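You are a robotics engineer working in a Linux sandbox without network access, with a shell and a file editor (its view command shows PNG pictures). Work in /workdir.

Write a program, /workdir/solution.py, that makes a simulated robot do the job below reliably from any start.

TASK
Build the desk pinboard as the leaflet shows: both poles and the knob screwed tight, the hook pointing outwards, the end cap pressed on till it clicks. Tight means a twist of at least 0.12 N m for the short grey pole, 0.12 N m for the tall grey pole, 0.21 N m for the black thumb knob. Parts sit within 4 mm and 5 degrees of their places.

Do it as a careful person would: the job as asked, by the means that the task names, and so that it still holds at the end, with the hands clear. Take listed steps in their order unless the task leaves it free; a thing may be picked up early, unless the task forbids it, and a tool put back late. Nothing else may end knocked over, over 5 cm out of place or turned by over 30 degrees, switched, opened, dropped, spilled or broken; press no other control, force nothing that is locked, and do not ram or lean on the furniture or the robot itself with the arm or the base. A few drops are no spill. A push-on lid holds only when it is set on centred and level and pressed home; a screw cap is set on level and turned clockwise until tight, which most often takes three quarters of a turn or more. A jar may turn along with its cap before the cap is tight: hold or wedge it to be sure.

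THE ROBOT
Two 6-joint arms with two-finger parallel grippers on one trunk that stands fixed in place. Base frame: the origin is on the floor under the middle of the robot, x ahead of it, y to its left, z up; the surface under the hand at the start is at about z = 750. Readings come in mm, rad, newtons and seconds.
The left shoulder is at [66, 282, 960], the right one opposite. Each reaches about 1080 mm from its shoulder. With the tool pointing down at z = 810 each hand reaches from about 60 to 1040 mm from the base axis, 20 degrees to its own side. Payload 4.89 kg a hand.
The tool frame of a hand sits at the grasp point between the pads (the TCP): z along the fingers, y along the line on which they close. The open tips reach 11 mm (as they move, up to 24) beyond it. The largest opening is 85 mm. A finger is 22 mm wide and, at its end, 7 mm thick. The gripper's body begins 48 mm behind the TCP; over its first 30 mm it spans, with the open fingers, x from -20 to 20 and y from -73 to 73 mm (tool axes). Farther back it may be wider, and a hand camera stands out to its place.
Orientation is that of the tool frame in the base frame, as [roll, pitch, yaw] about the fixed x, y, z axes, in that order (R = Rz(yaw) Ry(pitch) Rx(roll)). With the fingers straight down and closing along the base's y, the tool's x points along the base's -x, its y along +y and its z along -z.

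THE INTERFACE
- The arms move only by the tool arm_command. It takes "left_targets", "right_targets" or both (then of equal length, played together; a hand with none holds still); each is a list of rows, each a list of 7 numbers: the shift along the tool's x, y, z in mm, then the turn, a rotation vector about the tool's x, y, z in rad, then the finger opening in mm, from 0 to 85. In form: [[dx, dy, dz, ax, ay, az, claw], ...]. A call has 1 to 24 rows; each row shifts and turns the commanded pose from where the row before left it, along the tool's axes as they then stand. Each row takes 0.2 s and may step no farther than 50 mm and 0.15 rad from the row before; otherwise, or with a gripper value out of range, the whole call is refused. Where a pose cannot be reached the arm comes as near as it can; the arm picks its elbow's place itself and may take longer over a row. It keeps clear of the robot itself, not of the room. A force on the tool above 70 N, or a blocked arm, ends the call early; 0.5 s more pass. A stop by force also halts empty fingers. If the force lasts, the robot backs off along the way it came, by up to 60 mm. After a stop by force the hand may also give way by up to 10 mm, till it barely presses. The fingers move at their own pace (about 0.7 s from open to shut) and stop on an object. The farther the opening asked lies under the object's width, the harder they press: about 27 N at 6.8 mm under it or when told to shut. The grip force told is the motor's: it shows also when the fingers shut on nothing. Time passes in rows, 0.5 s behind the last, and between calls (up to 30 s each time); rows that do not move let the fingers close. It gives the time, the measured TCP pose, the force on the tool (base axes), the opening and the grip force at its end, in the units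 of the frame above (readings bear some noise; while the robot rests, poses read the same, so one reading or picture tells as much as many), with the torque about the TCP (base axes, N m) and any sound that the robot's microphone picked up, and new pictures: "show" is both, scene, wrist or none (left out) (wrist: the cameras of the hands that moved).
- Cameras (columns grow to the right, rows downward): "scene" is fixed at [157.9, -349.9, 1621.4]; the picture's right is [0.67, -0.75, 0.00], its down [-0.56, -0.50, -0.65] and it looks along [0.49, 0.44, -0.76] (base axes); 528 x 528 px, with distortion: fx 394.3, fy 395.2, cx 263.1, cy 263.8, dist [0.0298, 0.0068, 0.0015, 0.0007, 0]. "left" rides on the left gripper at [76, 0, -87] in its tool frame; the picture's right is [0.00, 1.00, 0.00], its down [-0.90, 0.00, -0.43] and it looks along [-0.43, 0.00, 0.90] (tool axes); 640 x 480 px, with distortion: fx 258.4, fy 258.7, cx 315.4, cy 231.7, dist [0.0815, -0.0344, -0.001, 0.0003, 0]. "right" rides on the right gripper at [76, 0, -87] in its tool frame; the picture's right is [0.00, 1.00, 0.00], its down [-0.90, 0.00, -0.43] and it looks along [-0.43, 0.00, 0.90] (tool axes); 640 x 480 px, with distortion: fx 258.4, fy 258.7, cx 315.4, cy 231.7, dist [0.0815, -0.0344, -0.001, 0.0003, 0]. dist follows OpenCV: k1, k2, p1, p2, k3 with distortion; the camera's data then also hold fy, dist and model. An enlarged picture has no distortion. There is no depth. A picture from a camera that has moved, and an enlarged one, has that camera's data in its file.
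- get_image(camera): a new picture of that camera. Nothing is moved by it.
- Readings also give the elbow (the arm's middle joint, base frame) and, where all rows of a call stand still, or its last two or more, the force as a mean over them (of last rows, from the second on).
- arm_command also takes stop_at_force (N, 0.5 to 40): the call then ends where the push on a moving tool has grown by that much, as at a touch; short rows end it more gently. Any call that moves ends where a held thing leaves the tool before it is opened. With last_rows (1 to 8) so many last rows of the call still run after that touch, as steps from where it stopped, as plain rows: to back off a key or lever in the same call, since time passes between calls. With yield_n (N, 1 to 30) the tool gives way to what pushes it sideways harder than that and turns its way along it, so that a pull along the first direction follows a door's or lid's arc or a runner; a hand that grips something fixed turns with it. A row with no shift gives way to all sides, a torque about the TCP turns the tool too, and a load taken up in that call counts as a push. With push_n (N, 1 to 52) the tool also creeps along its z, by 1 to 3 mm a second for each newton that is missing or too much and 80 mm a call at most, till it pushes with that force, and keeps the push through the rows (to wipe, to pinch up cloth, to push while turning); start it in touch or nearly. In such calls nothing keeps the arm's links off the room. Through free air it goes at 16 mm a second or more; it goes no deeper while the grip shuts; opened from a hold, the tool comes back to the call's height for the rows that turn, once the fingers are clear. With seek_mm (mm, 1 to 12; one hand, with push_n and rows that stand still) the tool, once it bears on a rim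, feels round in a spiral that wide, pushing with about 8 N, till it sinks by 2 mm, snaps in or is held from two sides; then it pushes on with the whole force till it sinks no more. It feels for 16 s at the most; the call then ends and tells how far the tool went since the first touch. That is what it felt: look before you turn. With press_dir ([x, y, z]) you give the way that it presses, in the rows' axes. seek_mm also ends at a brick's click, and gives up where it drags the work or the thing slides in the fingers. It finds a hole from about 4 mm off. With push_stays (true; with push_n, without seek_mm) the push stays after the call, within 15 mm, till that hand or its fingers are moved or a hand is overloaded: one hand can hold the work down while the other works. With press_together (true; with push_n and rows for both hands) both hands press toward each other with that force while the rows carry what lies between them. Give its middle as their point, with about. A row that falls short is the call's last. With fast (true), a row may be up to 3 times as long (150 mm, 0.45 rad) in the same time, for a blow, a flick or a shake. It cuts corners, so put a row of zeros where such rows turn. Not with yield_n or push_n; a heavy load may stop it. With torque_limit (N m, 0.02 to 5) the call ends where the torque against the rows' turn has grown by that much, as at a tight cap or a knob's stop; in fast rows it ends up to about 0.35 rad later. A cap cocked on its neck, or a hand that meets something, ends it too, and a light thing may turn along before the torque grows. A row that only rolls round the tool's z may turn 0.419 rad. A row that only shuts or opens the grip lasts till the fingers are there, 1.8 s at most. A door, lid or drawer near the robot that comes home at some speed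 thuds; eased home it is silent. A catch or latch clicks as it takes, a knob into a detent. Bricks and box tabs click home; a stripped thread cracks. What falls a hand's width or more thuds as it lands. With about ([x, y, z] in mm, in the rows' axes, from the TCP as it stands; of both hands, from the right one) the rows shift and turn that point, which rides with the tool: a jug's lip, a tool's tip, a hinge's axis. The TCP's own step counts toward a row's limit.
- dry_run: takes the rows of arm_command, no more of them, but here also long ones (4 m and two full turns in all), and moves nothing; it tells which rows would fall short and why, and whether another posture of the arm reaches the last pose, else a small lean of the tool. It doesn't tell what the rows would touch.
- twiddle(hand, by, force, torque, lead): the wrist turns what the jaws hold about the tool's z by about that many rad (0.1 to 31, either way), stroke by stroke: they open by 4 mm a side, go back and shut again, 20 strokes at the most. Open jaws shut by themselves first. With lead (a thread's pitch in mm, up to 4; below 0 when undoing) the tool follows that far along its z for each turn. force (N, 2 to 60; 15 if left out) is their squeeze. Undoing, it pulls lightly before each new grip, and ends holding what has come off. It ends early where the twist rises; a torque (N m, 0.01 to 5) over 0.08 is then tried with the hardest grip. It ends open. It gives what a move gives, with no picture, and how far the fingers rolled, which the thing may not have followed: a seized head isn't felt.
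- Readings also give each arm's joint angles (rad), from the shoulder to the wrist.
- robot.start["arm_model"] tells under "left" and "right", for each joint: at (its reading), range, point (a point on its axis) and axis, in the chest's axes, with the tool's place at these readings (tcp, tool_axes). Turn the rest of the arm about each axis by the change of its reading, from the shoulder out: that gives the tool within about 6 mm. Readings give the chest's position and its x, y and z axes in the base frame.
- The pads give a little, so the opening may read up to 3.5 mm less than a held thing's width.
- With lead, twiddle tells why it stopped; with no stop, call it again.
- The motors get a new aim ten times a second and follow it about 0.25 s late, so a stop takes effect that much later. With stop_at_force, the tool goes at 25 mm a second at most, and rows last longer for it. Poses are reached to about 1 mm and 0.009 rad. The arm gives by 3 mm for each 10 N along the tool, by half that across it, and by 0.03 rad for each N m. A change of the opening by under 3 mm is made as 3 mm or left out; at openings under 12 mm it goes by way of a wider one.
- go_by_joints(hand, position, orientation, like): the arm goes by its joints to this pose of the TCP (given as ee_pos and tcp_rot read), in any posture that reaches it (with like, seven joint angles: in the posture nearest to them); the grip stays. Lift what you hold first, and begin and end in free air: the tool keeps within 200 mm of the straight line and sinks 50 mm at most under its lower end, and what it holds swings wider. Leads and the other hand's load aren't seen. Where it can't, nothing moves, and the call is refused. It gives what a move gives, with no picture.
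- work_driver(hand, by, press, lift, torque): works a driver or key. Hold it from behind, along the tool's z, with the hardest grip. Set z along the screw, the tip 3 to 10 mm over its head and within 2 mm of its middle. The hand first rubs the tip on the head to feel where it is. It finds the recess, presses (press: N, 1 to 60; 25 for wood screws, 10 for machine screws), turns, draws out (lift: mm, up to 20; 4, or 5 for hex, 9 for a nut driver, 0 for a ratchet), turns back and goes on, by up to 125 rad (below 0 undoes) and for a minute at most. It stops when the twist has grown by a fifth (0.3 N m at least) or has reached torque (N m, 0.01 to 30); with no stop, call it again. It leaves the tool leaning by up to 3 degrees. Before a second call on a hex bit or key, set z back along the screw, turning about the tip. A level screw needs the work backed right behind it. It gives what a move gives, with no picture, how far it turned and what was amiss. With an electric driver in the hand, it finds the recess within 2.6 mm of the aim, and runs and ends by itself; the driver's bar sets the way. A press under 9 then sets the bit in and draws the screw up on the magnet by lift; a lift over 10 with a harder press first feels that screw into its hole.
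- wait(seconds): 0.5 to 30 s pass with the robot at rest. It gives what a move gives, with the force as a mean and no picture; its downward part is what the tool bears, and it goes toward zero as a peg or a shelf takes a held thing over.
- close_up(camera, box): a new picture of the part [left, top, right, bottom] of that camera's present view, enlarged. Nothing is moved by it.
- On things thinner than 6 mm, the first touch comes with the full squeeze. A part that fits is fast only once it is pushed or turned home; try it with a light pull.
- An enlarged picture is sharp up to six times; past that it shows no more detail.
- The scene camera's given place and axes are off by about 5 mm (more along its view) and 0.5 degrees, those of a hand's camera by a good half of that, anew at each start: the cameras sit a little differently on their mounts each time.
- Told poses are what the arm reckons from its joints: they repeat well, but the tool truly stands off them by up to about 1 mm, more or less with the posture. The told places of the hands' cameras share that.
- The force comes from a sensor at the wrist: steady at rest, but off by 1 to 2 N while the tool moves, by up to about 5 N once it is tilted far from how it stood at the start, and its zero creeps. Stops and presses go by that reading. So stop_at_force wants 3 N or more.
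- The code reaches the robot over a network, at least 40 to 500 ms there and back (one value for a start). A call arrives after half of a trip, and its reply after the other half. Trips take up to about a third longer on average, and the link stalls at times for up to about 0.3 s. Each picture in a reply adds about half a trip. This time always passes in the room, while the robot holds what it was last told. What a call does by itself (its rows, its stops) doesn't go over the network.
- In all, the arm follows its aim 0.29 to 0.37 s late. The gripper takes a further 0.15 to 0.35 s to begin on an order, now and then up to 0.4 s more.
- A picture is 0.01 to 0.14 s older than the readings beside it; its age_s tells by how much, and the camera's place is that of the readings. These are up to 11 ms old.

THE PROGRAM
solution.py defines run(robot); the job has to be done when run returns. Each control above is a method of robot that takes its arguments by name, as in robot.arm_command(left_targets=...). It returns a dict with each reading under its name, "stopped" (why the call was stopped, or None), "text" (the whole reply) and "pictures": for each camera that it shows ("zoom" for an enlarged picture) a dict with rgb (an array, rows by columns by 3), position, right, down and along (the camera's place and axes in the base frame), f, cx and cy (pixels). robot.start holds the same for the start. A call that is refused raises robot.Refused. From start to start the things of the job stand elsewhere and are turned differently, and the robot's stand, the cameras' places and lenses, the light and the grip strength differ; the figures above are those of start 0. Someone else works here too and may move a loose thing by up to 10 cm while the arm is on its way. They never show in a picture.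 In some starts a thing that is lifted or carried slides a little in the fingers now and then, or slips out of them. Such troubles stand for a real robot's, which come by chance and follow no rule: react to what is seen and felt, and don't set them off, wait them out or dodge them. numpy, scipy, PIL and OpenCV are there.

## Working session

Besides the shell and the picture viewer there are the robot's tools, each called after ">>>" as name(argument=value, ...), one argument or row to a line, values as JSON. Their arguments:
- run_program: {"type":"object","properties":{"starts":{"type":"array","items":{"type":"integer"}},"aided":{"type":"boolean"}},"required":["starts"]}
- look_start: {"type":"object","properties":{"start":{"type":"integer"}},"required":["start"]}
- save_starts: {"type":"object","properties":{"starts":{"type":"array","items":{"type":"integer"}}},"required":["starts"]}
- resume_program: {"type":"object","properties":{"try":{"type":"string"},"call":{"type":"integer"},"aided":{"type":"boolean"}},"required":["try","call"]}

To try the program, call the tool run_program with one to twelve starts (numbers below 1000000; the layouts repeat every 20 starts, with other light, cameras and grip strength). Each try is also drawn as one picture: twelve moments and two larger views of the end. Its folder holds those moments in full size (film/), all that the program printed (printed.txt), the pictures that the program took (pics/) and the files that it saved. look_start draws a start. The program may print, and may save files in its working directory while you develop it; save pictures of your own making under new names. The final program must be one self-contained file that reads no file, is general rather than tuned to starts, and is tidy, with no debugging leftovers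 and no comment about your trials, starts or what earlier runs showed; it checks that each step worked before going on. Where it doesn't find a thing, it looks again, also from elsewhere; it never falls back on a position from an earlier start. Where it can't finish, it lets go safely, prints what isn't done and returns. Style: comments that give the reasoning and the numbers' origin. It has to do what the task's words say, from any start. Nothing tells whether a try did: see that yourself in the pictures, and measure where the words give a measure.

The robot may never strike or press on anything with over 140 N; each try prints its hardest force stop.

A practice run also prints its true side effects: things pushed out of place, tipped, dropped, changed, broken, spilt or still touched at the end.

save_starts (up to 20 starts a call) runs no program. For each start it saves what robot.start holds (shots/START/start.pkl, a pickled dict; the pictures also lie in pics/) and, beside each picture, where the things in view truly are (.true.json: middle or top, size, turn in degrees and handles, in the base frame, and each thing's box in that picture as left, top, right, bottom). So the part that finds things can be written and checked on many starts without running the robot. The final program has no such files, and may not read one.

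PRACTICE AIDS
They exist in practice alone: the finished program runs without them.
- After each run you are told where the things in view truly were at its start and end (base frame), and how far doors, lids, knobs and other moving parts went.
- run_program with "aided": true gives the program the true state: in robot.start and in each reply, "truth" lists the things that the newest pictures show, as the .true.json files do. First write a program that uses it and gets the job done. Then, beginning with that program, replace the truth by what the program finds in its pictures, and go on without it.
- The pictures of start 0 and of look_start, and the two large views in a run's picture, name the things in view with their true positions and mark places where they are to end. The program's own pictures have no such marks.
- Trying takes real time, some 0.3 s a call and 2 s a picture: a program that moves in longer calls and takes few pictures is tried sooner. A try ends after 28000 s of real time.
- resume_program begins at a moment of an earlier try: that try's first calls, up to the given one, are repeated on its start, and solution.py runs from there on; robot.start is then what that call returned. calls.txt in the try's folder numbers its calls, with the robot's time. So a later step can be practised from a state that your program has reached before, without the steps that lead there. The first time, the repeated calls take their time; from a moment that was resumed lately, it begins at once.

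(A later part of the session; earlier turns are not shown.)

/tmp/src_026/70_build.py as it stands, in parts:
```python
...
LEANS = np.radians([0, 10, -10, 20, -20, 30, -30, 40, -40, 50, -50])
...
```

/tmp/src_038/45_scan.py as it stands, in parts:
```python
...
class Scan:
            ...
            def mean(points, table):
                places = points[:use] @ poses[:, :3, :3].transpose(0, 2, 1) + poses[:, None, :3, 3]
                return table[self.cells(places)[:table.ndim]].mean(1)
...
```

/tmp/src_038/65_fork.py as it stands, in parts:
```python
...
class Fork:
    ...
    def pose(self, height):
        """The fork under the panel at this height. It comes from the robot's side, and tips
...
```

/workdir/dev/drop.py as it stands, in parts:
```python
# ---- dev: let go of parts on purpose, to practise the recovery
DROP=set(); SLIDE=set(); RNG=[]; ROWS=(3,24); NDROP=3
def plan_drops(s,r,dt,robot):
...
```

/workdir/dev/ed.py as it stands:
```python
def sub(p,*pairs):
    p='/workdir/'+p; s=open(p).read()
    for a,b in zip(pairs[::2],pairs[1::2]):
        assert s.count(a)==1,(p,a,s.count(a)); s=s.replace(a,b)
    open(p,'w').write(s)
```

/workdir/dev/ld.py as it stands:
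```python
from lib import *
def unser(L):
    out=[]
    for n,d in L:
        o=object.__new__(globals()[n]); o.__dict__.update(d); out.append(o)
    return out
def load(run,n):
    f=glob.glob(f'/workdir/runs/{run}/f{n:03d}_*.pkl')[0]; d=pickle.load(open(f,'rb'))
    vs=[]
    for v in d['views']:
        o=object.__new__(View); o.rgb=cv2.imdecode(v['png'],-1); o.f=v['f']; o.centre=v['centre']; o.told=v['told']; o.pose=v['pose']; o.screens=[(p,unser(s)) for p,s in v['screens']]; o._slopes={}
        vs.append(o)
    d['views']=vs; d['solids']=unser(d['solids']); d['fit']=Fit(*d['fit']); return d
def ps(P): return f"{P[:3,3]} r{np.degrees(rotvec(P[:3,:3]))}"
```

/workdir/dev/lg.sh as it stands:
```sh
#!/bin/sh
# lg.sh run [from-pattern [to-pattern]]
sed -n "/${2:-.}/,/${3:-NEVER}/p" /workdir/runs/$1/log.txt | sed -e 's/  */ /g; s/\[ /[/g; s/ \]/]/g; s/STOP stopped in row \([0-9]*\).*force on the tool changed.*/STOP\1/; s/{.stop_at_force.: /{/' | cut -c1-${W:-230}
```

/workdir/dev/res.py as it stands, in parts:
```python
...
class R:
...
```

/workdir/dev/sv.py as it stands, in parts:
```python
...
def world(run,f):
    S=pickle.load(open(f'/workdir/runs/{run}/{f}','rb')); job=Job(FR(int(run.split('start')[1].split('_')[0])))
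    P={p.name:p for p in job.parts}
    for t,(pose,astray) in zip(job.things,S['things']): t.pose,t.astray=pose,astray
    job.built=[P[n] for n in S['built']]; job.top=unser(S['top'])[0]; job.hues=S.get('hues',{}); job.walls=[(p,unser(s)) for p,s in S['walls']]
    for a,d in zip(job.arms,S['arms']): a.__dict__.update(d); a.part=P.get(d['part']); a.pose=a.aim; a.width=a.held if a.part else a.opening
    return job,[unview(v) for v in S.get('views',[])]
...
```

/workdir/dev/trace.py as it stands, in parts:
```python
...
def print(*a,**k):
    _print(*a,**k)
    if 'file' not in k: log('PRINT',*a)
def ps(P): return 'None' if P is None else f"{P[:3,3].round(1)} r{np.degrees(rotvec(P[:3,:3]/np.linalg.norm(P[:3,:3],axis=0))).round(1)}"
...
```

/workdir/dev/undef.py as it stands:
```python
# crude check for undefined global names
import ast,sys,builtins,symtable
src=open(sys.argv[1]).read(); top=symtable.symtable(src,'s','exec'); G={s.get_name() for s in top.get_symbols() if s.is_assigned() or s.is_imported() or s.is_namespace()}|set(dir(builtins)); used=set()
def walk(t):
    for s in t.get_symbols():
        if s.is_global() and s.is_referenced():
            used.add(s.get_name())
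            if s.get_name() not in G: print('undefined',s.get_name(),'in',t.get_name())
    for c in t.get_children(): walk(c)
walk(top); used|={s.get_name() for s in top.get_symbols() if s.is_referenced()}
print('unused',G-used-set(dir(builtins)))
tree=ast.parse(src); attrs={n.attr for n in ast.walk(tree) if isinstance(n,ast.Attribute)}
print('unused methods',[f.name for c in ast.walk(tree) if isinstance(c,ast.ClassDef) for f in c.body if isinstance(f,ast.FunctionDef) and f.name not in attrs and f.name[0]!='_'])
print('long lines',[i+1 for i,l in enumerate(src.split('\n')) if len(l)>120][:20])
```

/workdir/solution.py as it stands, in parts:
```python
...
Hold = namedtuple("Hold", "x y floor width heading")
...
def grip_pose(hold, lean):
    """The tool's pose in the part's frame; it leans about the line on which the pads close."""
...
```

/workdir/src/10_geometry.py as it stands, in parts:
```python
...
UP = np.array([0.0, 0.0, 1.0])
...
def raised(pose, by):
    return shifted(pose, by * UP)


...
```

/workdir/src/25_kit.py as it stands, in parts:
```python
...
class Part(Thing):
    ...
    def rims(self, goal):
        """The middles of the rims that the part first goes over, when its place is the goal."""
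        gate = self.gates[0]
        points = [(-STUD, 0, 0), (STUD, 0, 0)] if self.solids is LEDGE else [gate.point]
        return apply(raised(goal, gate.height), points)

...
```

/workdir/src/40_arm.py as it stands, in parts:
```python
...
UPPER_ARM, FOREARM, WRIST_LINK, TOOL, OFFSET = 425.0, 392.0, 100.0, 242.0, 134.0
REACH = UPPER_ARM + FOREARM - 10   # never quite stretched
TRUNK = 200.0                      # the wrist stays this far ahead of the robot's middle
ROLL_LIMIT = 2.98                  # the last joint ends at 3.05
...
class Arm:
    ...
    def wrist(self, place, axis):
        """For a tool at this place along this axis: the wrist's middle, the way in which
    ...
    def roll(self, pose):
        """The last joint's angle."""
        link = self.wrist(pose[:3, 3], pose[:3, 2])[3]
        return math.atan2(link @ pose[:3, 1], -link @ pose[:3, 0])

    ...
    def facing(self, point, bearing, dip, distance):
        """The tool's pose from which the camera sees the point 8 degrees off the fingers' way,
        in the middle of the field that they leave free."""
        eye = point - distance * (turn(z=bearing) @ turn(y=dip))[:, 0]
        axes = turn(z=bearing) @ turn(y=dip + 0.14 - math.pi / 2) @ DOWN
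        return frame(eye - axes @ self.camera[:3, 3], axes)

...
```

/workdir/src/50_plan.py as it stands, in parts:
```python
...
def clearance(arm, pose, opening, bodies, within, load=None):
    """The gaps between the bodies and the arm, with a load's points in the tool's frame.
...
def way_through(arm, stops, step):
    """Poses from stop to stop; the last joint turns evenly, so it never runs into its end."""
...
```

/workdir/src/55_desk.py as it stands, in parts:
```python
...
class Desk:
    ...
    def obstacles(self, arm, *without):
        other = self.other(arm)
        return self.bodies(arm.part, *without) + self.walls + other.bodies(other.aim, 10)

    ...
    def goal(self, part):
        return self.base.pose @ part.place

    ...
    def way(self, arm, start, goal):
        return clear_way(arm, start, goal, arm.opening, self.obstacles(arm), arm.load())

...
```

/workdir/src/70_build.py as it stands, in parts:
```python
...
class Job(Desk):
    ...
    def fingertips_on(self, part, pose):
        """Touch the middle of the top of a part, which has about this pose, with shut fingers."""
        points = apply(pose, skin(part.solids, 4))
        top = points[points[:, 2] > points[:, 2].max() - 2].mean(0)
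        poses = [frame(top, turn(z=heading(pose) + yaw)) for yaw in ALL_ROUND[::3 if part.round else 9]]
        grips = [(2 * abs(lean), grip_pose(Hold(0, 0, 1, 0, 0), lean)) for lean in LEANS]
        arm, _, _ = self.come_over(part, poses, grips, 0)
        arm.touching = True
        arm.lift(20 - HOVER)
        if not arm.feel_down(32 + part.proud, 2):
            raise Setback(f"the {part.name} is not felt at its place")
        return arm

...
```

```bash
cd /workdir && W=170 sh dev/lg.sh 041_start124 | grep -v lookouts | head -70
```

```text
SURVEY v1 6s missing: ['end cap'] 
===== end cap t1222
STAND UP end cap stand009
DRAW OUT end cap [752.88 -133.77 761.71]
 [shut] t1228 p[400.1 -370.5 1200.] F[-0.2 0.6 1.1] T[-0.12 0.05 -0.01] w0.0 
FULLTEXT stopped in row 14 (right hand): the force on the tool changed by as much as was asked; the commanded pose now lies on the row's line, as far along as the tool go
 [right n20 {6} miss16.0] t1237 p[745.3 -136.4 797.9] F[-1.1 -0.4 2.5] T[0.01 0.14 0.04] w0.0 STOP14
 [drag] t1239 p[742.8 -137.2 798.] F[0.1 -0.1 4.8] T[0.02 0.07 0.02] w0.0 
 [drag] t1241 p[739.2 -138.7 798.3] F[-0.2 -0.3 5.7] T[0. 0.13 0.04] w0.0 
 [drag] t1243 p[735.4 -140.1 798.3] F[-0.6 -0.8 5.4] T[0.02 0.07 0.05] w0.0 
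 [drag] t1244 p[731. -141.4 797.9] F[-1.3 -0.4 5.2] T[-0.01 0.12 -0.03] w0.0 
 [drag] t1246 p[726.8 -143. 796.5] F[-0.9 -0.1 2.5] T[-0.01 0.18 0.02] w0.0 
 fit v15 endcap_make_out_part sup 0.92 n318 shift [0. 0. -0.] r[-0. 0. 0.]
 MADE end cap lead [742. -138. 762.] t98 -> [735. -133. 760.] t179 sup 0.92 ev 167 rival 96 mouth [0.42, 0.0] sunk False (2s)
EXAMINED end cap True [734.7 -133. 769.8] r[-0. 179.5 0.3] astray True
DRAWN OUT end cap 5s
DRAW OUT end cap [734.78 -132.99 760.02]
 [shut] t1278 p[400.6 -369.4 1201.6] F[-0.4 0.3 1.6] T[-0.09 0.04 -0.01] w0.0 
 [right n20 {6} miss18.3] t1287 p[733.6 -134.4 794.1] F[-0.9 -0.2 1.9] T[0. -0.11 0.01] w0.0 STOP13
 [drag] t1289 p[730.8 -135.3 794.1] F[0.7 0.4 4.1] T[0. -0.08 0.02] w0.0 
 [drag] t1291 p[727. -136.7 793.7] F[0.9 0. 4.2] T[-0.01 -0.05 0.02] w0.0 
 [drag] t1293 p[723.2 -138.2 793.9] F[0.8 0.9 4.2] T[0.02 -0.07 0.02] w0.0 
 [drag] t1295 p[719.9 -139.3 793.8] F[0.9 0.7 5.] T[-0.03 -0.1 0.01] w0.0 
 [drag] t1296 p[715.8 -141. 794.] F[0.9 0.7 4.4] T[-0.02 -0.08 0.01] w0.0 
 fit v22 endcap_make_out_part sup 0.93 n329 shift [-0. 0. 0.] r[-0. -0. 0.]
 MADE end cap lead [724. -137. 760.] t179 -> [717. -140. 760.] t179 sup 0.93 ev 175 rival 101 mouth [0.4, 0.0] sunk False (2s)
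EXAMINED end cap True [717. -139.6 769.9] r[-0. 179.6 0.5] astray True
DRAWN OUT end cap 5s
DRAW OUT end cap [717.05 -139.57 760.12]
 [shut] t1330 p[400.6 -370.1 1200.1] F[0. 0.3 0.9] T[-0.06 0.06 0.01] w0.0 
 [right n20 {6} miss16.4] t1340 p[716.9 -138.9 794.1] F[-0.5 0.2 1.6] T[-0.01 -0.07 0.01] w0.0 STOP14
 [drag] t1342 p[713.8 -140.5 794.2] F[0.6 1. 3.8] T[-0.03 -0.04 0.02] w0.0 
 [drag] t1344 p[709.7 -141.5 793.9] F[0.6 0.6 4.7] T[-0.01 -0.1 0.] w0.0 
 [drag] t1346 p[706.9 -142.7 794.] F[0.8 0.7 4.8] T[0. -0.11 0.] w0.0 
 [drag] t1348 p[702.5 -144.6 793.9] F[1.4 0.7 4.5] T[0.01 -0.04 0.] w0.0 
 [drag] t1349 p[698.8 -145.8 794.1] F[1.2 0.9 3.9] T[-0.04 -0.02 0.01] w0.0 
 fit v29 endcap_make_out_part sup 0.93 n329 shift [-0. -0. 0.] r[-0. 0. -0.]
 MADE end cap lead [706. -144. 760.] t179 -> [699. -146. 760.] t179 sup 0.93 ev 174 rival 101 mouth [0.4, 0.0] sunk False (2s)
EXAMINED end cap True [698.7 -146.5 769.7] r[-0. 179.4 0.6] astray True
DRAWN OUT end cap 5s
DRAW OUT end cap [698.81 -146.4 759.93]
 [shut] t1384 p[399.9 -369.2 1200.5] F[0.1 0.2 1.1] T[-0.09 0.09 0.02] w0.0 
 [right n20 {6} miss17.6] t1394 p[699.3 -147.8 794.] F[-0.6 0.3 2.] T[-0.06 -0.01 0.] w0.0 STOP14
 [drag] t1396 p[695.5 -149.2 793.8] F[1.1 -0.1 5.] T[0.01 -0.06 0.02] w0.0 
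 [drag] t1398 p[692.2 -150.7 793.9] F[1.1 0.7 4.8] T[0.02 -0.06 0.02] w0.0 
 [drag] t1399 p[688.3 -151.9 794.] F[1.1 0.7 4.9] T[-0.04 -0.06 0.01] w0.0 
 [drag] t1401 p[684.8 -153.4 794.] F[1.2 0.8 4.4] T[-0.07 -0.08 0.01] w0.0 
 [drag] t1403 p[681. -154.4 794.1] F[1. 0.8 4.1] T[-0.01 -0.05 -0.01] w0.0 
 fit v36 endcap_make_out_part sup 0.94 n327 shift [-0. 0. 0.] r[0. -0. 0.]
 MADE end cap lead [688. -150. 760.] t179 -> [681. -153. 760.] t179 sup 0.94 ev 176 rival 103 mouth [0.41, 0.0] sunk False (2s)
EXAMINED end cap True [680.7 -152.7 769.5] r[0. 179.5 0.6] astray True
DRAWN OUT end cap 5s
DRAW OUT end cap [680.75 -152.67 759.75]
 [shut] t1439 p[400.3 -370.4 1199.7] F[-0.2 0. 1.3] T[-0.03 0.07 0.02] w0.0 
 [right n20 {6} miss16.8] t1448 p[680.8 -152.5 794.] F[-0.8 0.3 2.1] T[-0.04 -0.07 0.03] w0.0 STOP14
 [drag] t1451 p[677.4 -154. 794.1] F[1.6 0.3 5.6] T[0. -0.08 0.02] w0.0 
 [drag] t1453 p[673.7 -155.4 793.9] F[1.4 0.5 5.6] T[-0.02 -0.09 0.] w0.0 
 [drag] t1454 p[670.1 -156.5 793.9] F[1.5 0.7 4.9] T[-0.03 -0.04 0.01] w0.0 
 [drag] t1456 p[666.2 -158. 793.7] F[0.9 -0.2 4.6] T[0.02 -0.13 0.01] w0.0 
 [drag] t1458 p[662.8 -159.4 793.8] F[1.2 0.1 4.4] T[0.02 -0.08 -0.01] w0.0 
 fit v43 endcap_make_out_part sup 0.93 n328 shift [0. 0. -0.] r[0. 0. -0.]
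 MADE end cap lead [669. -157. 760.] t179 -> [662. -160. 760.] t179 sup 0.93 ev 174 rival 101 mouth [0.41, 0.0] sunk False (2s)
EXAMINED end cap True [662. -159.6 769.8] r[0. 179.5 0.5] astray True
DRAWN OUT end cap 5s
DRAW OUT end cap [662.06 -159.58 760.01]
 [shut] t1494 p[399.9 -369. 1200.1] F[-0.3 0.1 1.3] T[-0.05 0.04 0.01] w0.0 
PRINT Giving up the end cap is not felt at its place
FINISH t1198 cpu69
```

```bash
cd /workdir && PYTHONPATH=dev python - <<'E'
from ed import sub
sub('src/70_build.py',
'''        grips = [(2 * abs(lean), grip_pose(Hold(0, 0, 1, 0, 0), lean)) for lean in LEANS]
''','''        grips = [(2 * abs(lean) + off / 3, grip_pose(Hold(off, 0, 1, 0, 0), lean))
                 for lean, off in product(LEANS, (0, 6))]
''')
E
sed -e "s/DROP.update(names\[:NDROP\]);.*log(/DROP.update(['panel',('ledge','shelf')[RNG[0].integers(2)]]); log(/" -e 's/ROWS=(3,24)/ROWS=(4,20)/' dev/drop.py > dev/drop2.py; grep -n "DROP.update" dev/drop2.py; ./build.sh dev/trace.py dev/drop2.py; python dev/undef.py solution.py
```

```text
8:    DROP.update(['panel',('ledge','shelf')[RNG[0].integers(2)]]); log('PLAN drop',DROP,'slide',SLIDE)
unused {'traceback', 'run', 'DUMP', 'NDROP'}
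unused methods []
long lines [2415, 2420, 2423, 2425, 2427, 2443, 2456, 2460, 2467, 2481, 2482, 2488, 2489, 2491, 2494, 2502, 2506, 2507, 2508, 2515]
```

>>> run_program(
  starts=[127,128,129,130,133,134],
)

```text
start 127: the program ran to its end; ended at 2231 s after 845 calls; force stops 0; side effects: none; picture: runs/042_start127/film.png
truly, at the start (base frame, mm): pinboard base middle [761.0, 55.0, 765.0], turned -86.0 degrees; pen ledge middle [624.0, 85.0, 760.0], turned -91.0 degrees; pink felt panel middle [922.0, 345.0, 816.0], turned -93.0 degrees; headset hook middle [754.0, 451.0, 761.0], turned 95.0 degrees; purple spacer middle [703.0, -386.0, 772.0], turned 61.0 degrees; small maple shelf middle [604.0, 352.0, 761.0], turned 29.0 degrees; teal pen cup middle [664.0, 513.0, 781.0], turned -123.0 degrees; short grey pole middle [671.0, -177.0, 828.0], turned -95.0 degrees; tall grey pole middle [665.0, -240.0, 857.0], turned -95.0 degrees; cream end cap middle [592.0, -174.0, 760.0], turned -146.0 degrees; black thumb knob middle [586.0, -230.0, 760.0], turned 89.0 degrees; pole block middle [668.0, -209.0, 768.0], turned -95.0 degrees; board wiper middle [660.0, -485.0, 760.0], turned 4.0 degrees
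truly, at the end (base frame, mm): pinboard base middle [761.0, 55.0, 765.0], turned -86.0 degrees; pen ledge middle [758.0, 55.0, 774.0], turned -86.0 degrees; pink felt panel middle [785.0, 57.0, 828.0], turned 94.0 degrees; headset hook middle [777.0, 214.0, 898.0], turned -92.0 degrees; purple spacer middle [793.0, -78.0, 910.0], turned 85.0 degrees; small maple shelf middle [793.0, -78.0, 944.0], turned -4.0 degrees; teal pen cup middle [738.0, 141.0, 799.0], turned -176.0 degrees; short grey pole middle [775.0, 191.0, 840.0], turned -58.0 degrees; tall grey pole middle [793.0, -78.0, 869.0], turned -99.0 degrees; cream end cap middle [775.0, 191.0, 914.0], turned -102.0 degrees; black thumb knob middle [793.0, -78.0, 966.0], turned 74.0 degrees
truly, parts that move: brown kit box lid turns from 90 (shut) to 0 (open) degrees: 0 at the start, 0 to 0 on the way, 0 at the end; brown kit box lid flap turns from 90 (shut) to 0 (open) degrees: 0 at the start, 0 to 0 on the way, 0 at the end; brown kit box right lid wing turns from 90 (shut) to 0 (open) degrees: 0 at the start, 0 to 0 on the way, 0 at the end
Setback: the ledge has slipped out of its grip
Setback: the panel has slipped out of its grip
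Setback: the hook has slipped out of its grip
Giving up, as the hook does not sit at its place. Not done: hook

start 128: the program ran to its end; ended at 684 s after 263 calls; force stops 0; side effects: none; picture: runs/042_start128/film.png
truly, at the start (base frame, mm): pinboard base middle [645.0, 57.0, 765.0], turned 102.0 degrees; pen ledge middle [482.0, 99.0, 760.0], turned -88.0 degrees; pink felt panel middle [707.0, 412.0, 816.0], turned -80.0 degrees; headset hook middle [499.0, 496.0, 761.0], turned -21.0 degrees; purple spacer middle [480.0, -167.0, 772.0], turned 9.0 degrees; small maple shelf middle [513.0, 389.0, 761.0], turned 92.0 degrees; teal pen cup middle [588.0, 563.0, 781.0], turned 67.0 degrees; short grey pole middle [550.0, -203.0, 828.0], turned -90.0 degrees; tall grey pole middle [550.0, -267.0, 857.0], turned -90.0 degrees; cream end cap middle [490.0, -105.0, 760.0], turned 178.0 degrees; black thumb knob middle [596.0, -345.0, 760.0], turned 98.0 degrees; pole block middle [550.0, -235.0, 768.0], turned -90.0 degrees; panel rest middle [707.0, 412.0, 764.0], turned -80.0 degrees; pinboard leaflet middle [809.0, -10.0, 895.0], turned -90.0 degrees; board wiper middle [510.0, -435.0, 760.0], turned 4.0 degrees; yellow card pack middle [650.0, -435.0, 760.0], turned -6.0 degrees
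truly, at the end (base frame, mm): pinboard base middle [645.0, 56.0, 765.0], turned 102.0 degrees; pen ledge middle [648.0, 57.0, 774.0], turned 102.0 degrees; pink felt panel middle [707.0, 412.0, 816.0], turned -80.0 degrees; headset hook middle [499.0, 496.0, 761.0], turned -21.0 degrees; purple spacer middle [480.0, -167.0, 772.0], turned 9.0 degrees; small maple shelf middle [513.0, 389.0, 761.0], turned 92.0 degrees; teal pen cup middle [588.0, 563.0, 781.0], turned 67.0 degrees; short grey pole middle [651.0, -80.0, 840.0], turned -126.0 degrees; tall grey pole middle [593.0, 183.0, 874.0], turned -48.0 degrees; cream end cap middle [490.0, -105.0, 760.0], turned 178.0 degrees; black thumb knob middle [596.0, -345.0, 760.0], turned 98.0 degrees; pinboard leaflet middle [809.0, -10.0, 895.0], turned -90.0 degrees; pole block middle [550.0, -235.0, 768.0], turned -90.0 degrees
truly, parts that move: brown kit box lid flap turns from 90 (shut) to 0 (open) degrees: 0 at the start, 0 to 0 on the way, 0 at the end; brown kit box left lid wing turns from 90 (shut) to 0 (open) degrees: 0 at the start, 0 to 0 on the way, 0 at the end
Setback: the ledge has slipped out of its grip
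Setback: the left arm did not get there: no way is clear
Setback: the left arm did not get there: no way is clear
Setback: the left arm did not get there: no way is clear
Setback: the left arm did not get there: no way is clear
Setback: the left arm did not get there: no way is clear
Setback: the left arm did not get there: no way is clear
Giving up, as it failed six times. Not done: tall pole, panel, spacer, hook, end cap, shelf, knob, cup

start 129: the program ran to its end; ended at 1063 s after 375 calls; force stops 0; side effects: none; picture: runs/042_start129/film.png
truly, at the start (base frame, mm): pinboard base middle [659.0, 45.0, 765.0], turned -89.0 degrees; pen ledge middle [517.0, 31.0, 760.0], turned -90.0 degrees; pink felt panel middle [817.0, 330.0, 816.0], turned -99.0 degrees; headset hook middle [713.0, 322.0, 761.0], turned -106.0 degrees; purple spacer middle [688.0, -183.0, 772.0], turned 112.0 degrees; small maple shelf middle [556.0, 386.0, 761.0], turned 83.0 degrees; teal pen cup middle [628.0, 499.0, 781.0], turned 46.0 degrees; short grey pole middle [701.0, -290.0, 828.0], turned -93.0 degrees; tall grey pole middle [698.0, -354.0, 857.0], turned -93.0 degrees; cream end cap middle [488.0, -193.0, 760.0], turned 104.0 degrees; black thumb knob middle [501.0, -397.0, 760.0], turned 160.0 degrees; pole block middle [700.0, -322.0, 768.0], turned -93.0 degrees; pinboard leaflet middle [843.0, -152.0, 895.0], turned -91.0 degrees; board wiper middle [560.0, -485.0, 760.0], turned 4.0 degrees; yellow card pack middle [700.0, -485.0, 760.0], turned -6.0 degrees; brown kit box lid flap middle [640.0, -582.0, 751.0], turned to 0.0 degrees (shut 90.0, open 0.0)
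truly, at the end (base frame, mm): pinboard base middle [659.0, 45.0, 765.0], turned -89.0 degrees; pen ledge middle [657.0, 45.0, 774.0], turned -89.0 degrees; pink felt panel middle [580.0, -178.0, 810.0], turned 124.0 degrees; headset hook middle [713.0, 322.0, 761.0], turned -106.0 degrees; purple spacer middle [688.0, -183.0, 772.0], turned 112.0 degrees; small maple shelf middle [556.0, 386.0, 761.0], turned 83.0 degrees; teal pen cup middle [628.0, 499.0, 781.0], turned 46.0 degrees; short grey pole middle [679.0, 180.0, 840.0], turned -105.0 degrees; tall grey pole middle [685.0, -90.0, 869.0], turned -86.0 degrees; cream end cap middle [488.0, -193.0, 760.0], turned 104.0 degrees; black thumb knob middle [501.0, -397.0, 760.0], turned 160.0 degrees; pole block middle [700.0, -322.0, 768.0], turned -93.0 degrees; pinboard leaflet middle [843.0, -152.0, 895.0], turned -91.0 degrees
truly, parts that move: brown kit box lid flap turns from 90 (shut) to 0 (open) degrees: 0 at the start, 0 to 0 on the way, 0 at the end
Setback: the tall pole has slipped out of its grip
Setback: the panel has slipped out of its grip
Setback: the panel is not where it was put down
Setback: the left arm did not get there: no way is clear
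Setback: the left arm did not get there: no way is clear
Setback: the left arm did not get there: no way is clear
Setback: the left arm did not get there: no way is clear
Giving up, as it failed six times. Not done: panel, spacer, hook, end cap, shelf, knob, cup

start 130: the program ran to its end; ended at 2080 s after 853 calls; force stops 0; side effects: none; picture: runs/042_start130/film.png
truly, at the start (base frame, mm): pinboard base middle [657.0, 74.0, 765.0], turned 95.0 degrees; pen ledge middle [528.0, -14.0, 760.0], turned 90.0 degrees; pink felt panel middle [773.0, 333.0, 816.0], turned -99.0 degrees; headset hook middle [680.0, 354.0, 761.0], turned -100.0 degrees; purple spacer middle [636.0, -420.0, 772.0], turned 179.0 degrees; small maple shelf middle [540.0, 367.0, 761.0], turned -164.0 degrees; teal pen cup middle [536.0, 523.0, 781.0], turned -11.0 degrees; short grey pole middle [702.0, -279.0, 828.0], turned -100.0 degrees; tall grey pole middle [692.0, -342.0, 857.0], turned -100.0 degrees; cream end cap middle [630.0, -201.0, 760.0], turned 61.0 degrees; black thumb knob middle [737.0, -188.0, 760.0], turned 82.0 degrees; pole block middle [697.0, -311.0, 768.0], turned -100.0 degrees; panel rest middle [773.0, 333.0, 764.0], turned -99.0 degrees; board wiper middle [560.0, -485.0, 760.0], turned 4.0 degrees; pinboard leaflet middle [845.0, -50.0, 895.0], turned -89.0 degrees; yellow card pack middle [700.0, -485.0, 760.0], turned -6.0 degrees
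truly, at the end (base frame, mm): pinboard base middle [657.0, 74.0, 765.0], turned 95.0 degrees; pen ledge middle [660.0, 74.0, 774.0], turned 95.0 degrees; pink felt panel middle [635.0, 72.0, 828.0], turned 95.0 degrees; headset hook middle [648.0, -86.0, 898.0], turned 95.0 degrees; purple spacer middle [623.0, 206.0, 910.0], turned 169.0 degrees; small maple shelf middle [623.0, 206.0, 944.0], turned 179.0 degrees; teal pen cup middle [683.0, -12.0, 799.0], turned 90.0 degrees; short grey pole middle [646.0, -63.0, 840.0], turned -116.0 degrees; tall grey pole middle [622.0, 206.0, 869.0], turned -62.0 degrees; cream end cap middle [646.0, -63.0, 914.0], turned 71.0 degrees; black thumb knob middle [622.0, 206.0, 966.0], turned 87.0 degrees
truly, parts that move: brown kit box lid flap turns from 90 (shut) to 0 (open) degrees: 0 at the start, 0 to 0 on the way, 0 at the end; brown kit box lid turns from 90 (shut) to 0 (open) degrees: 0 at the start, 0 to 0 on the way, 0 at the end
Setback: the ledge has slipped out of its grip
Setback: the panel has slipped out of its grip
Setback: the shelf has slipped out of its grip
The pinboard is built.

start 133: the program ran to its end; ended at 2023 s after 743 calls; force stops 0; side effects: none; picture: runs/042_start133/film.png
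truly, at the start (base frame, mm): pinboard base middle [699.0, 68.0, 765.0], turned -89.0 degrees; pen ledge middle [576.0, 46.0, 760.0], turned -89.0 degrees; pink felt panel middle [860.0, 411.0, 816.0], turned -94.0 degrees; headset hook middle [723.0, 588.0, 761.0], turned -176.0 degrees; purple spacer middle [666.0, -357.0, 772.0], turned -180.0 degrees; small maple shelf middle [698.0, 368.0, 761.0], turned 77.0 degrees; teal pen cup middle [783.0, 503.0, 781.0], turned -134.0 degrees; short grey pole middle [618.0, -188.0, 828.0], turned -61.0 degrees; tall grey pole middle [649.0, -244.0, 857.0], turned -61.0 degrees; cream end cap middle [591.0, -333.0, 760.0], turned 90.0 degrees; black thumb knob middle [764.0, -156.0, 760.0], turned 0.0 degrees; pole block middle [633.0, -216.0, 768.0], turned -61.0 degrees; board wiper middle [610.0, -435.0, 760.0], turned 4.0 degrees; yellow card pack middle [750.0, -435.0, 760.0], turned -6.0 degrees; brown kit box lid flap middle [690.0, -532.0, 751.0], turned to 0.0 degrees (shut 90.0, open 0.0); pinboard leaflet middle [887.0, 34.0, 895.0], turned -88.0 degrees
truly, at the end (base frame, mm): pinboard base middle [700.0, 68.0, 765.0], turned -89.0 degrees; pen ledge middle [698.0, 69.0, 774.0], turned -89.0 degrees; pink felt panel middle [723.0, 69.0, 828.0], turned 91.0 degrees; headset hook middle [719.0, 227.0, 898.0], turned -88.0 degrees; purple spacer middle [726.0, -66.0, 910.0], turned -165.0 degrees; small maple shelf middle [726.0, -66.0, 944.0], turned -97.0 degrees; teal pen cup middle [681.0, 156.0, 799.0], turned 158.0 degrees; short grey pole middle [720.0, 204.0, 840.0], turned -28.0 degrees; tall grey pole middle [726.0, -66.0, 869.0], turned -43.0 degrees; cream end cap middle [720.0, 204.0, 914.0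], turned 125.0 degrees; black thumb knob middle [726.0, -66.0, 966.0], turned -75.0 degrees
truly, parts that move: brown kit box lid flap turns from 90 (shut) to 0 (open) degrees: 0 at the start, 0 to 0 on the way, 0 at the end; brown kit box lid turns from 90 (shut) to 0 (open) degrees: 0 at the start, 0 to 0 on the way, 0 at the end; brown kit box left lid wing turns from 90 (shut) to 0 (open) degrees: 0 at the start, 0 to 0 on the way, 0 at the end; brown kit box right lid wing turns from 90 (shut) to 0 (open) degrees: 0 at the start, 0 to 0 on the way, 0 at the end
Setback: the panel has slipped out of its grip
Setback: the spacer is no longer where it was
Setback: the shelf has slipped out of its grip
The pinboard is built.

start 134: the program ran to its end; ended at 1499 s after 503 calls; force stops 0; side effects: none; picture: runs/042_start134/film.png
truly, at the start (base frame, mm): pinboard base middle [650.0, 14.0, 765.0], turned -95.0 degrees; pen ledge middle [516.0, 41.0, 760.0], turned -95.0 degrees; pink felt panel middle [810.0, 328.0, 816.0], turned -85.0 degrees; headset hook middle [673.0, 331.0, 761.0], turned 68.0 degrees; purple spacer middle [478.0, -261.0, 772.0], turned -15.0 degrees; small maple shelf middle [540.0, 376.0, 761.0], turned 8.0 degrees; teal pen cup middle [571.0, 483.0, 781.0], turned 4.0 degrees; short grey pole middle [632.0, -249.0, 828.0], turned -76.0 degrees; tall grey pole middle [648.0, -311.0, 857.0], turned -76.0 degrees; cream end cap middle [661.0, -391.0, 760.0], turned -147.0 degrees; black thumb knob middle [530.0, -173.0, 760.0], turned 81.0 degrees; pole block middle [640.0, -280.0, 768.0], turned -76.0 degrees; yellow card pack middle [700.0, -485.0, 760.0], turned -6.0 degrees; pinboard leaflet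 middle [838.0, -79.0, 895.0], turned -92.0 degrees; board wiper middle [560.0, -485.0, 760.0], turned 4.0 degrees; brown kit box lid flap middle [640.0, -582.0, 751.0], turned to 0.0 degrees (shut 90.0, open 0.0)
truly, at the end (base frame, mm): pinboard base middle [650.0, 14.0, 765.0], turned -95.0 degrees; pen ledge middle [647.0, 14.0, 774.0], turned -95.0 degrees; pink felt panel middle [764.0, 324.0, 778.0], turned -83.0 degrees; headset hook middle [669.0, 330.0, 761.0], turned 73.0 degrees; purple spacer middle [478.0, -261.0, 772.0], turned -15.0 degrees; small maple shelf middle [540.0, 376.0, 761.0], turned 8.0 degrees; teal pen cup middle [571.0, 483.0, 781.0], turned 4.0 degrees; short grey pole middle [684.0, 147.0, 840.0], turned -22.0 degrees; tall grey pole middle [662.0, -122.0, 869.0], turned -78.0 degrees; cream end cap middle [661.0, -391.0, 760.0], turned -147.0 degrees; black thumb knob middle [530.0, -173.0, 760.0], turned 81.0 degrees
truly, parts that move: brown kit box lid flap turns from 90 (shut) to 0 (open) degrees: 0 at the start, 0 to 0 on the way, 0 at the end
Setback: the ledge has slipped out of its grip
Setback: the panel has slipped out of its grip
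Setback: the fingers did not close on the panel
Setback: the fingers did not close on the panel
Setback: the fingers did not close on the panel
Setback: the fingers did not close on the panel
Setback: the fingers did not close on the panel
Giving up, as it failed six times. Not done: panel, spacer, hook, end cap, shelf, knob, cup
```

```bash
cd /workdir; W=190 sh dev/lg.sh 042_start128 "===== tall pole" | grep -v "fit v" | head -50
```

```text
===== tall pole t595
 choose tall pole: right w16 grip [0. 0. 182.] lean 0 roll 0.03 at [550. -267. 756.] (0.5s)
 [shut] t608 p[550.7 -266.7 938.9] F[0.1 0. 0.6] T[0. 0.02 0.] w16.0 
 lookouts left [-114. 198. 132.] [-258. -149. 170.] (1.0s)
 guesses 0.82/207/z1 0.65/134/z-12 0.59/107/z-24
 SIGHT tall pole [-1.1 1.6 38.7] r[-0.1 -0.3 -60.]
 w [-0.56 0.94 38.49] F[0.1 -0.4 -0.5] T[0.04 0.01 -0.02]
 w [-0.45 0.5 11.79] F[0. 0. -0.7] T[-0.01 0. 0.01]
 w [-0.47 0.41 10.69] F[0. -0.3 -0.3] T[0.03 -0.02 0.01]
 w [-0.67 0.45 9.19] F[0. 0. -0.1] T[-0.01 -0.02 0.01]
 [right n6 {6} miss7.9] t644 p[593.6 183.9 955.4] F[0. -0.4 0.9] T[-0.02 0.05 -0.01] w16.0 rel [-1.1 1.2 5.9] r[-0. -0.2 -60.] STOP3
 REGRIP
PRINT Setback: the left arm did not get there: no way is clear
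PRINT Setback: the left arm did not get there: no way is clear
PRINT Setback: the left arm did not get there: no way is clear
PRINT Setback: the left arm did not get there: no way is clear
PRINT Setback: the left arm did not get there: no way is clear
PRINT Setback: the left arm did not get there: no way is clear
PRINT Giving up, as it failed six times. Not done: tall pole, panel, spacer, hook, end cap, shelf, knob, cup
FINISH t683 cpu132
```

```bash
cd /workdir && W=170 sh dev/lg.sh 042_start127 "===== hook" | grep -E "=====|SIGHT|INSPECT|PRINT|MADE|choose|put down|shut" | head -70
```

```text
===== hook t1223
 choose hook: left w27 grip [-3. 0. 29.] lean 20 roll -1.49 at [750. 476. 750.] (2.2s)
 [shut] t1243 p[751.2 472.2 779.7] F[-0.4 1.3 0.3] T[-0.24 -0.08 -0.03] w26.8 
PRINT Setback: the hook has slipped out of its grip
 MADE hook lead [1000. -498. 866.] t97 -> [980. -526. 868.] t165 sup 0.29 ev -2 rival -5 mouth sunk False (4s)
 MADE hook lead [744. 289. 764.] t92 -> [746. 277. 762.] t91 sup 0.81 ev 152 rival 58 mouth sunk False (5s)
===== hook t1331
 choose hook: left w15 grip [2. -18. 8.] lean 90 roll -0.07 at [722. 287. 764.] (0.9s)
 [shut] t1366 p[722.5 279.1 783.7] F[-1.1 0.4 0.8] T[-0.09 -0.16 0.01] w15.1 
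put down [733.2 390.5 773.5] r[-45.4 -97.6 97.6]
 MADE hook lead [740. 366. 763.] t90 -> [740. 366. 761.] t90 sup 0.72 ev 112 rival 68 mouth sunk False (4s)
 choose hook: left w73.2 grip [-23. -13. 10.] lean 50 roll -0.59 at [733. 390. 764.] (0.3s)
 [shut] t1450 p[741.9 366.3 775.3] F[-1.1 0.8 -0.8] T[-0.06 -0.19 -0.13] w73.6 
put down [751.6 386. 760.] r[0. 0. 60.]
 MADE hook lead [740. 366. 761.] t0 -> [738. 370. 761.] t0 sup 0.81 ev 141 rival 78 mouth sunk False (4s)
 choose hook: left w73.2 grip [-23. 0. 18.] lean 0 roll -2.57 at [748. 390. 750.] (1.5s)
 [shut] t1501 p[737.5 370.1 768.9] F[-0.6 0.3 0.7] T[-0.08 -0.08 0.03] w73.6 
 SIGHT hook [-0.9 -2.8 49.3] r[0.2 -0.1 -0.9]
 INSPECT hook [0.8 -0.2 1.6] r[-0. -6. 0.1]
===== end cap t1573
 choose end cap: left w24 grip [0. 0. 27.] lean 0 roll 0.30 at [592. -173. 750.] (5.5s)
 [shut] t1592 p[592.3 -173.3 777.] F[-1. 0.2 0.6] T[-0.07 -0.16 0.02] w24.0 
 SIGHT end cap [-0.3 -0.6 34.7] r[0.7 -1.2 75.1]
 SIGHT end cap [-0.4 -0.3 34.3] r[0.4 -0.7 75.2]
 [shut] t1663 p[400.4 368.7 1201.6] F[-1.3 -0.2 0.2] T[0.01 -0.17 0.12] w0.0 
 INSPECT end cap [0.1 0.1 0.4] r[0.3 0.7 0.]
===== shelf t1704
 choose shelf: left w30 grip [-2. 0. 35.] lean 10 roll -0.09 at [602. 353. 750.] (1.2s)
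 [shut] t1718 p[601.9 352.3 786.4] F[-1.3 0.1 0.8] T[-0.08 -0.15 0.01] w27.6 
 SIGHT shelf [-0.5 0.4 47.6] r[0.3 -0. 60.]
 INSPECT shelf [0.1 0.7 0.3] r[-0.1 0. -0.]
===== knob t1795
 choose knob: right w31 grip [0. 0. 27.] lean 0 roll 0.10 at [586. -229. 750.] (2.1s)
 [shut] t1810 p[586.3 -230.6 776.5] F[-0.4 0.2 1.2] T[0.02 -0.05 0.03] w31.9 
 SIGHT knob [-2. -0.4 37.9] r[0.8 -1.2 105.]
 SIGHT knob [0.5 -0.7 38.8] r[-2. 1. 104.9]
 SIGHT knob [0.2 0.3 38.3] r[0.2 -0.6 105.]
 INSPECT knob [-0.2 -0.7 0.] r[0. 0.3 -0.]
===== cup t2085
 choose cup: left w40 grip [-5. 0. 59.] lean 30 roll -0.74 at [663. 514. 750.] (2.7s)
 [shut] t2101 p[661.4 510.5 809.2] F[-0.7 1. 0.] T[-0.14 -0.09 -0.07] w39.1 
 SIGHT cup [-1.5 -1.9 33.] r[0.9 -1.6 89.7]
 SIGHT cup [-0.2 -0.6 34.7] r[-0.3 -0.1 89.7]
 INSPECT cup [0.3 0.3 -0.1] r[-0.2 0.1 0.]
 INSPECT hook [0.6 0.5 1.4] r[-0.1 -2.8 -6.1]
 INSPECT hook [0.6 0.6 0.9] r[-1.3 -3.1 -6.8]
PRINT Giving up, as the hook does not sit at its place. Not done: hook
```

```bash
cd /workdir && for r in runs/03[1-8]* runs/042*; do [ -f $r/log.txt ] && [ $(grep -c "INSPECT hook" $r/log.txt) -ge 2 ] && echo $(basename $r) $(grep "INSPECT hook" $r/log.txt | sed 's/.* r\[/[/; s/  */ /g'); done; tail -12 runs/042_start128/calls.txt; ls runs/042_start128/pics | tail -8; ls runs/042_start128 | tail -30
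```

```text
031_start0 [ 0.8 -6.2 -1.2] [-1.2 -2. -1.6]
031_start2 [ 0.5 -2.9 5.6] [ 0.7 -6.3 -0.6] [-1.2 -2.6 -0. ]
031_start3 [-1.1 -3. 0.1] [ 0. -2.4 0.7]
031_start6 [ 1.3 -6.3 -0.1] [-1.3 -2.6 -0.7]
031_start8 [-0.1 -6.1 -0.9] [ 0.4 -2. 0.3]
032_start0 [-0.9 -5.3 0.9] [ 0.6 -2.6 0.1]
032_start10 [-1.1 -6.4 0.8] [-0.3 -2.2 0.5]
032_start12 [-0.9 -5.3 0.6] [-0.3 -2.1 0.2]
032_start4 [-1. -5.9 0.1] [-2.1 -2.1 2. ]
032_start5 [-1.1 -5.9 0.6] [ 0.5 -2.6 0.6]
034_start61 [ 1.1 -5.9 1.4] [-0.1 -2.4 1.5]
035_start68 [-0.8 -5.7 0.5] [-0. -2.5 -0.1]
035_start69 [-0.6 -5.1 0.7] [-2.4 -2.5 -0.7]
035_start70 [-0.6 -3. -0.1] [-0.6 -2.6 -0.6]
036_start73 [-0. -6. -0.2] [-0.9 -2.4 -1.8]
036_start74 [ 0.2 -2.5 0.1] [-0.1 -2.6 1.8]
036_start75 [-0.1 -6. 0.4] [ 0.3 -2.4 -0.7]
036_start77 [ 0.5 -6.3 -0.3] [-0.5 -2.6 -0.4]
037_start106 [ 1.2 -6.5 -0.4] [ 0.5 -3.4 -1.2]
037_start111 [ 1.5 -4.1 -1.7] [ 4. -3.6 -0.3]
037_start112 [ 0.8 -6.4 1. ] [ 0.1 -2.3 1.7]
037_start96 [ 0.1 -6.7 0.3] [ 0.3 -2.9 -0.4]
037_start98 [-0.2 -5.4 0.1] [-0.7 -2.2 0.5]
037_start99 [-0.3 -4.3 0.6] [ 0.5 -2.8 0.4]
038_start120 [ 1.1 -4.8 -0.1] [ 0.3 -2.5 -0.8]
038_start121 [-0.5 -4.2 1.5] [ 0.3 -2.4 2.4]
038_start122 [ 0.9 -6.8 -0.7] [ 0.9 -2.9 -0.8]
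038_start123 [-1.6 -4.1 1.1] [ 0.3 -2.8 2.6]
038_start125 [-0.3 -6.1 -0.3] [ 0.8 -3.2 -1.6]
042_start127 [-0. -6. 0.1] [-0.1 -2.8 -6.1] [-1.3 -3.1 -6.8]
042_start130 [-0.8 -5.5 -0.7] [-0.6 -3. 0.6]
042_start133 [-0.7 -6.6 0.2] [-0. -2.4 0.8]
252 659.3 s arm_command
253 661.6 s arm_command
254 663.9 s wait
255 665.2 s wait
256 668.7 s wait
257 670.0 s wait
258 673.4 s wait
259 674.6 s wait
260 678.1 s wait
261 679.4 s wait
262 682.8 s wait
263 684.1 s wait
272_zoom.json
272_zoom.png
274_zoom.json
274_zoom.png
275_zoom.json
275_zoom.png
276_zoom.json
276_zoom.png
v063_ledge_sight_part.jpg
v064_ledge_sight_part.jpg
v065_shortpole_loose_part.jpg
v066_shortpole_exact_board.jpg
v067_shortpole_exact_board.jpg
v068_shortpole_exact_board.jpg
v069_shortpole_exact_board.jpg
v070_shortpole_sight_part.jpg
v071_shortpole_sight_part.jpg
v072_shortpole_sight_part.jpg
v073_shortpole_sight_part.jpg
v074_shortpole_regrip_part.jpg
v075_shortpole_exact_board.jpg
v076_shortpole_exact_board.jpg
v077_shortpole_exact_board.jpg
v078_shortpole_exact_board.jpg
v079_shortpole_sight_part.jpg
v080_shortpole_sight_part.jpg
v081_shortpole_sight_part.jpg
v082_shortpole_sight_part.jpg
v083_shortpole_fit_on_board.jpg
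v084_tallpole_loose_part.jpg
v085_tallpole_exact_board.jpg
v086_tallpole_exact_board.jpg
v087_tallpole_exact_board.jpg
v088_tallpole_exact_board.jpg
v089_tallpole_sight_part.jpg
v090_tallpole_sight_part.jpg
v091_tallpole_sight_part.jpg
v092_tallpole_sight_part.jpg
```

View /workdir/runs/042_start128/film.png

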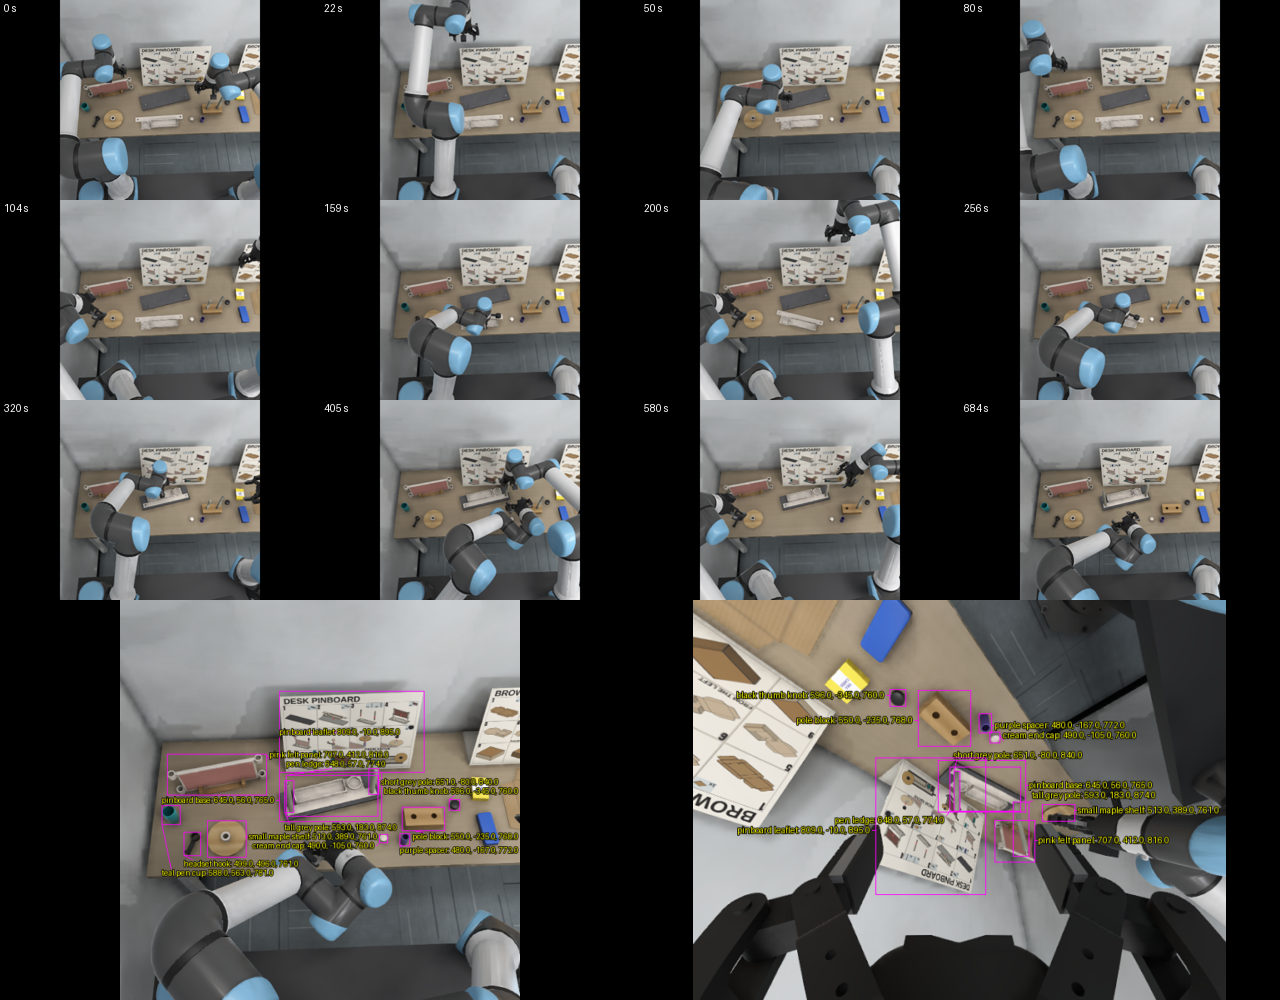

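```bash
cd /workdir/dev && cat > t24.py <<'E'
from sv import *
job,_=world('042_start128','state_tallpole.pkl'); p=job.parts[2]; p.pose=raised(job.goal(p),6); L,R=job.arms
R.aim=R.pose=R.home; R.width=R.opening=85
rim=p.rims(job.goal(p)).mean(0)+[0,0,7]
P=L.facing(rim,math.radians(30),0.5,340); print(ps(P),(P@L.camera)[:3,3]-rim)
B=job.obstacles(L)
def margins(pose):
    middle, ahead, left, link = L.wrist(pose[:3, 3], pose[:3, 2]); bend=middle-WRIST_LINK*link
    out, up = (bend - L.root) @ ahead, (bend - L.root) @ UP; span=math.hypot(out,up)
    return np.array([span-250,REACH-span,bend[0]-TRUNK,middle[0]-TRUNK,100*(ROLL_LIMIT-abs(L.roll(pose))),100*(.9-abs(pose[:3,2]@left))]).round()
print(margins(P),clearance(L,P,85,B,40.))
for s in (L.home,L.facing(rim,math.radians(-60),0.5,260)):
  print('to',job.way(L,s,P) is not None,'back',job.way(L,P,s) is not None)
for Q in way_through(L,[P,L.home],60): print(Q[:3,3].round(),margins(Q),clearance(L,Q,85,B,40.).min())
E
python t24.py
```

```text
[433.51  91.   960.63] r[-33.01 123.2   16.58] [-258.4  -149.19  163.  ]
[126. 431.   1.  65. 176.  12.] [40. 40. 40.]
to False back False
to True back True
[431. 108. 976.] [109. 448.  -2.  64. 194.  16.] -1.5323736967687864
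[429. 126. 991.] [ 94. 463.  -3.  65. 211.  21.] -2.7019549283227207
[ 427.  143. 1006.] [ 84. 473.  -3.  67. 227.  27.] -2.8554217876230723
[ 425.  161. 1020.] [ 78. 479.  -2.  70. 243.  33.] -2.081185872727417
[ 423.  178. 1035.] [ 70. 487.  -3.  71. 259.  41.] -2.591504208347544
[ 421.  196. 1050.] [ 67. 490.  -2.  74. 276.  51.] -2.0519101892959384
[ 419.  213. 1065.] [ 69. 488.  -0.  78. 293.  61.] -0.485543020309791
[ 417.  231. 1080.] [ 76. 481.   2.  84. 286.  72.] 40.0
[ 414.  254. 1100.] [ 87. 470.   4.  90. 265.  87.] 40.0
[ 411.  277. 1120.] [105. 452.   9.  97. 243.  78.] 40.0
[ 408.  300. 1140.] [130. 427.  17. 106. 219.  65.] 40.0
[ 406.  324. 1160.] [157. 400.  24. 113. 196.  56.] 40.0
[ 403.  347. 1180.] [189. 368.  35. 121. 173.  50.] 40.0
[ 400.  370. 1200.] [223. 334.  49. 131. 152.  47.] 40.0
```

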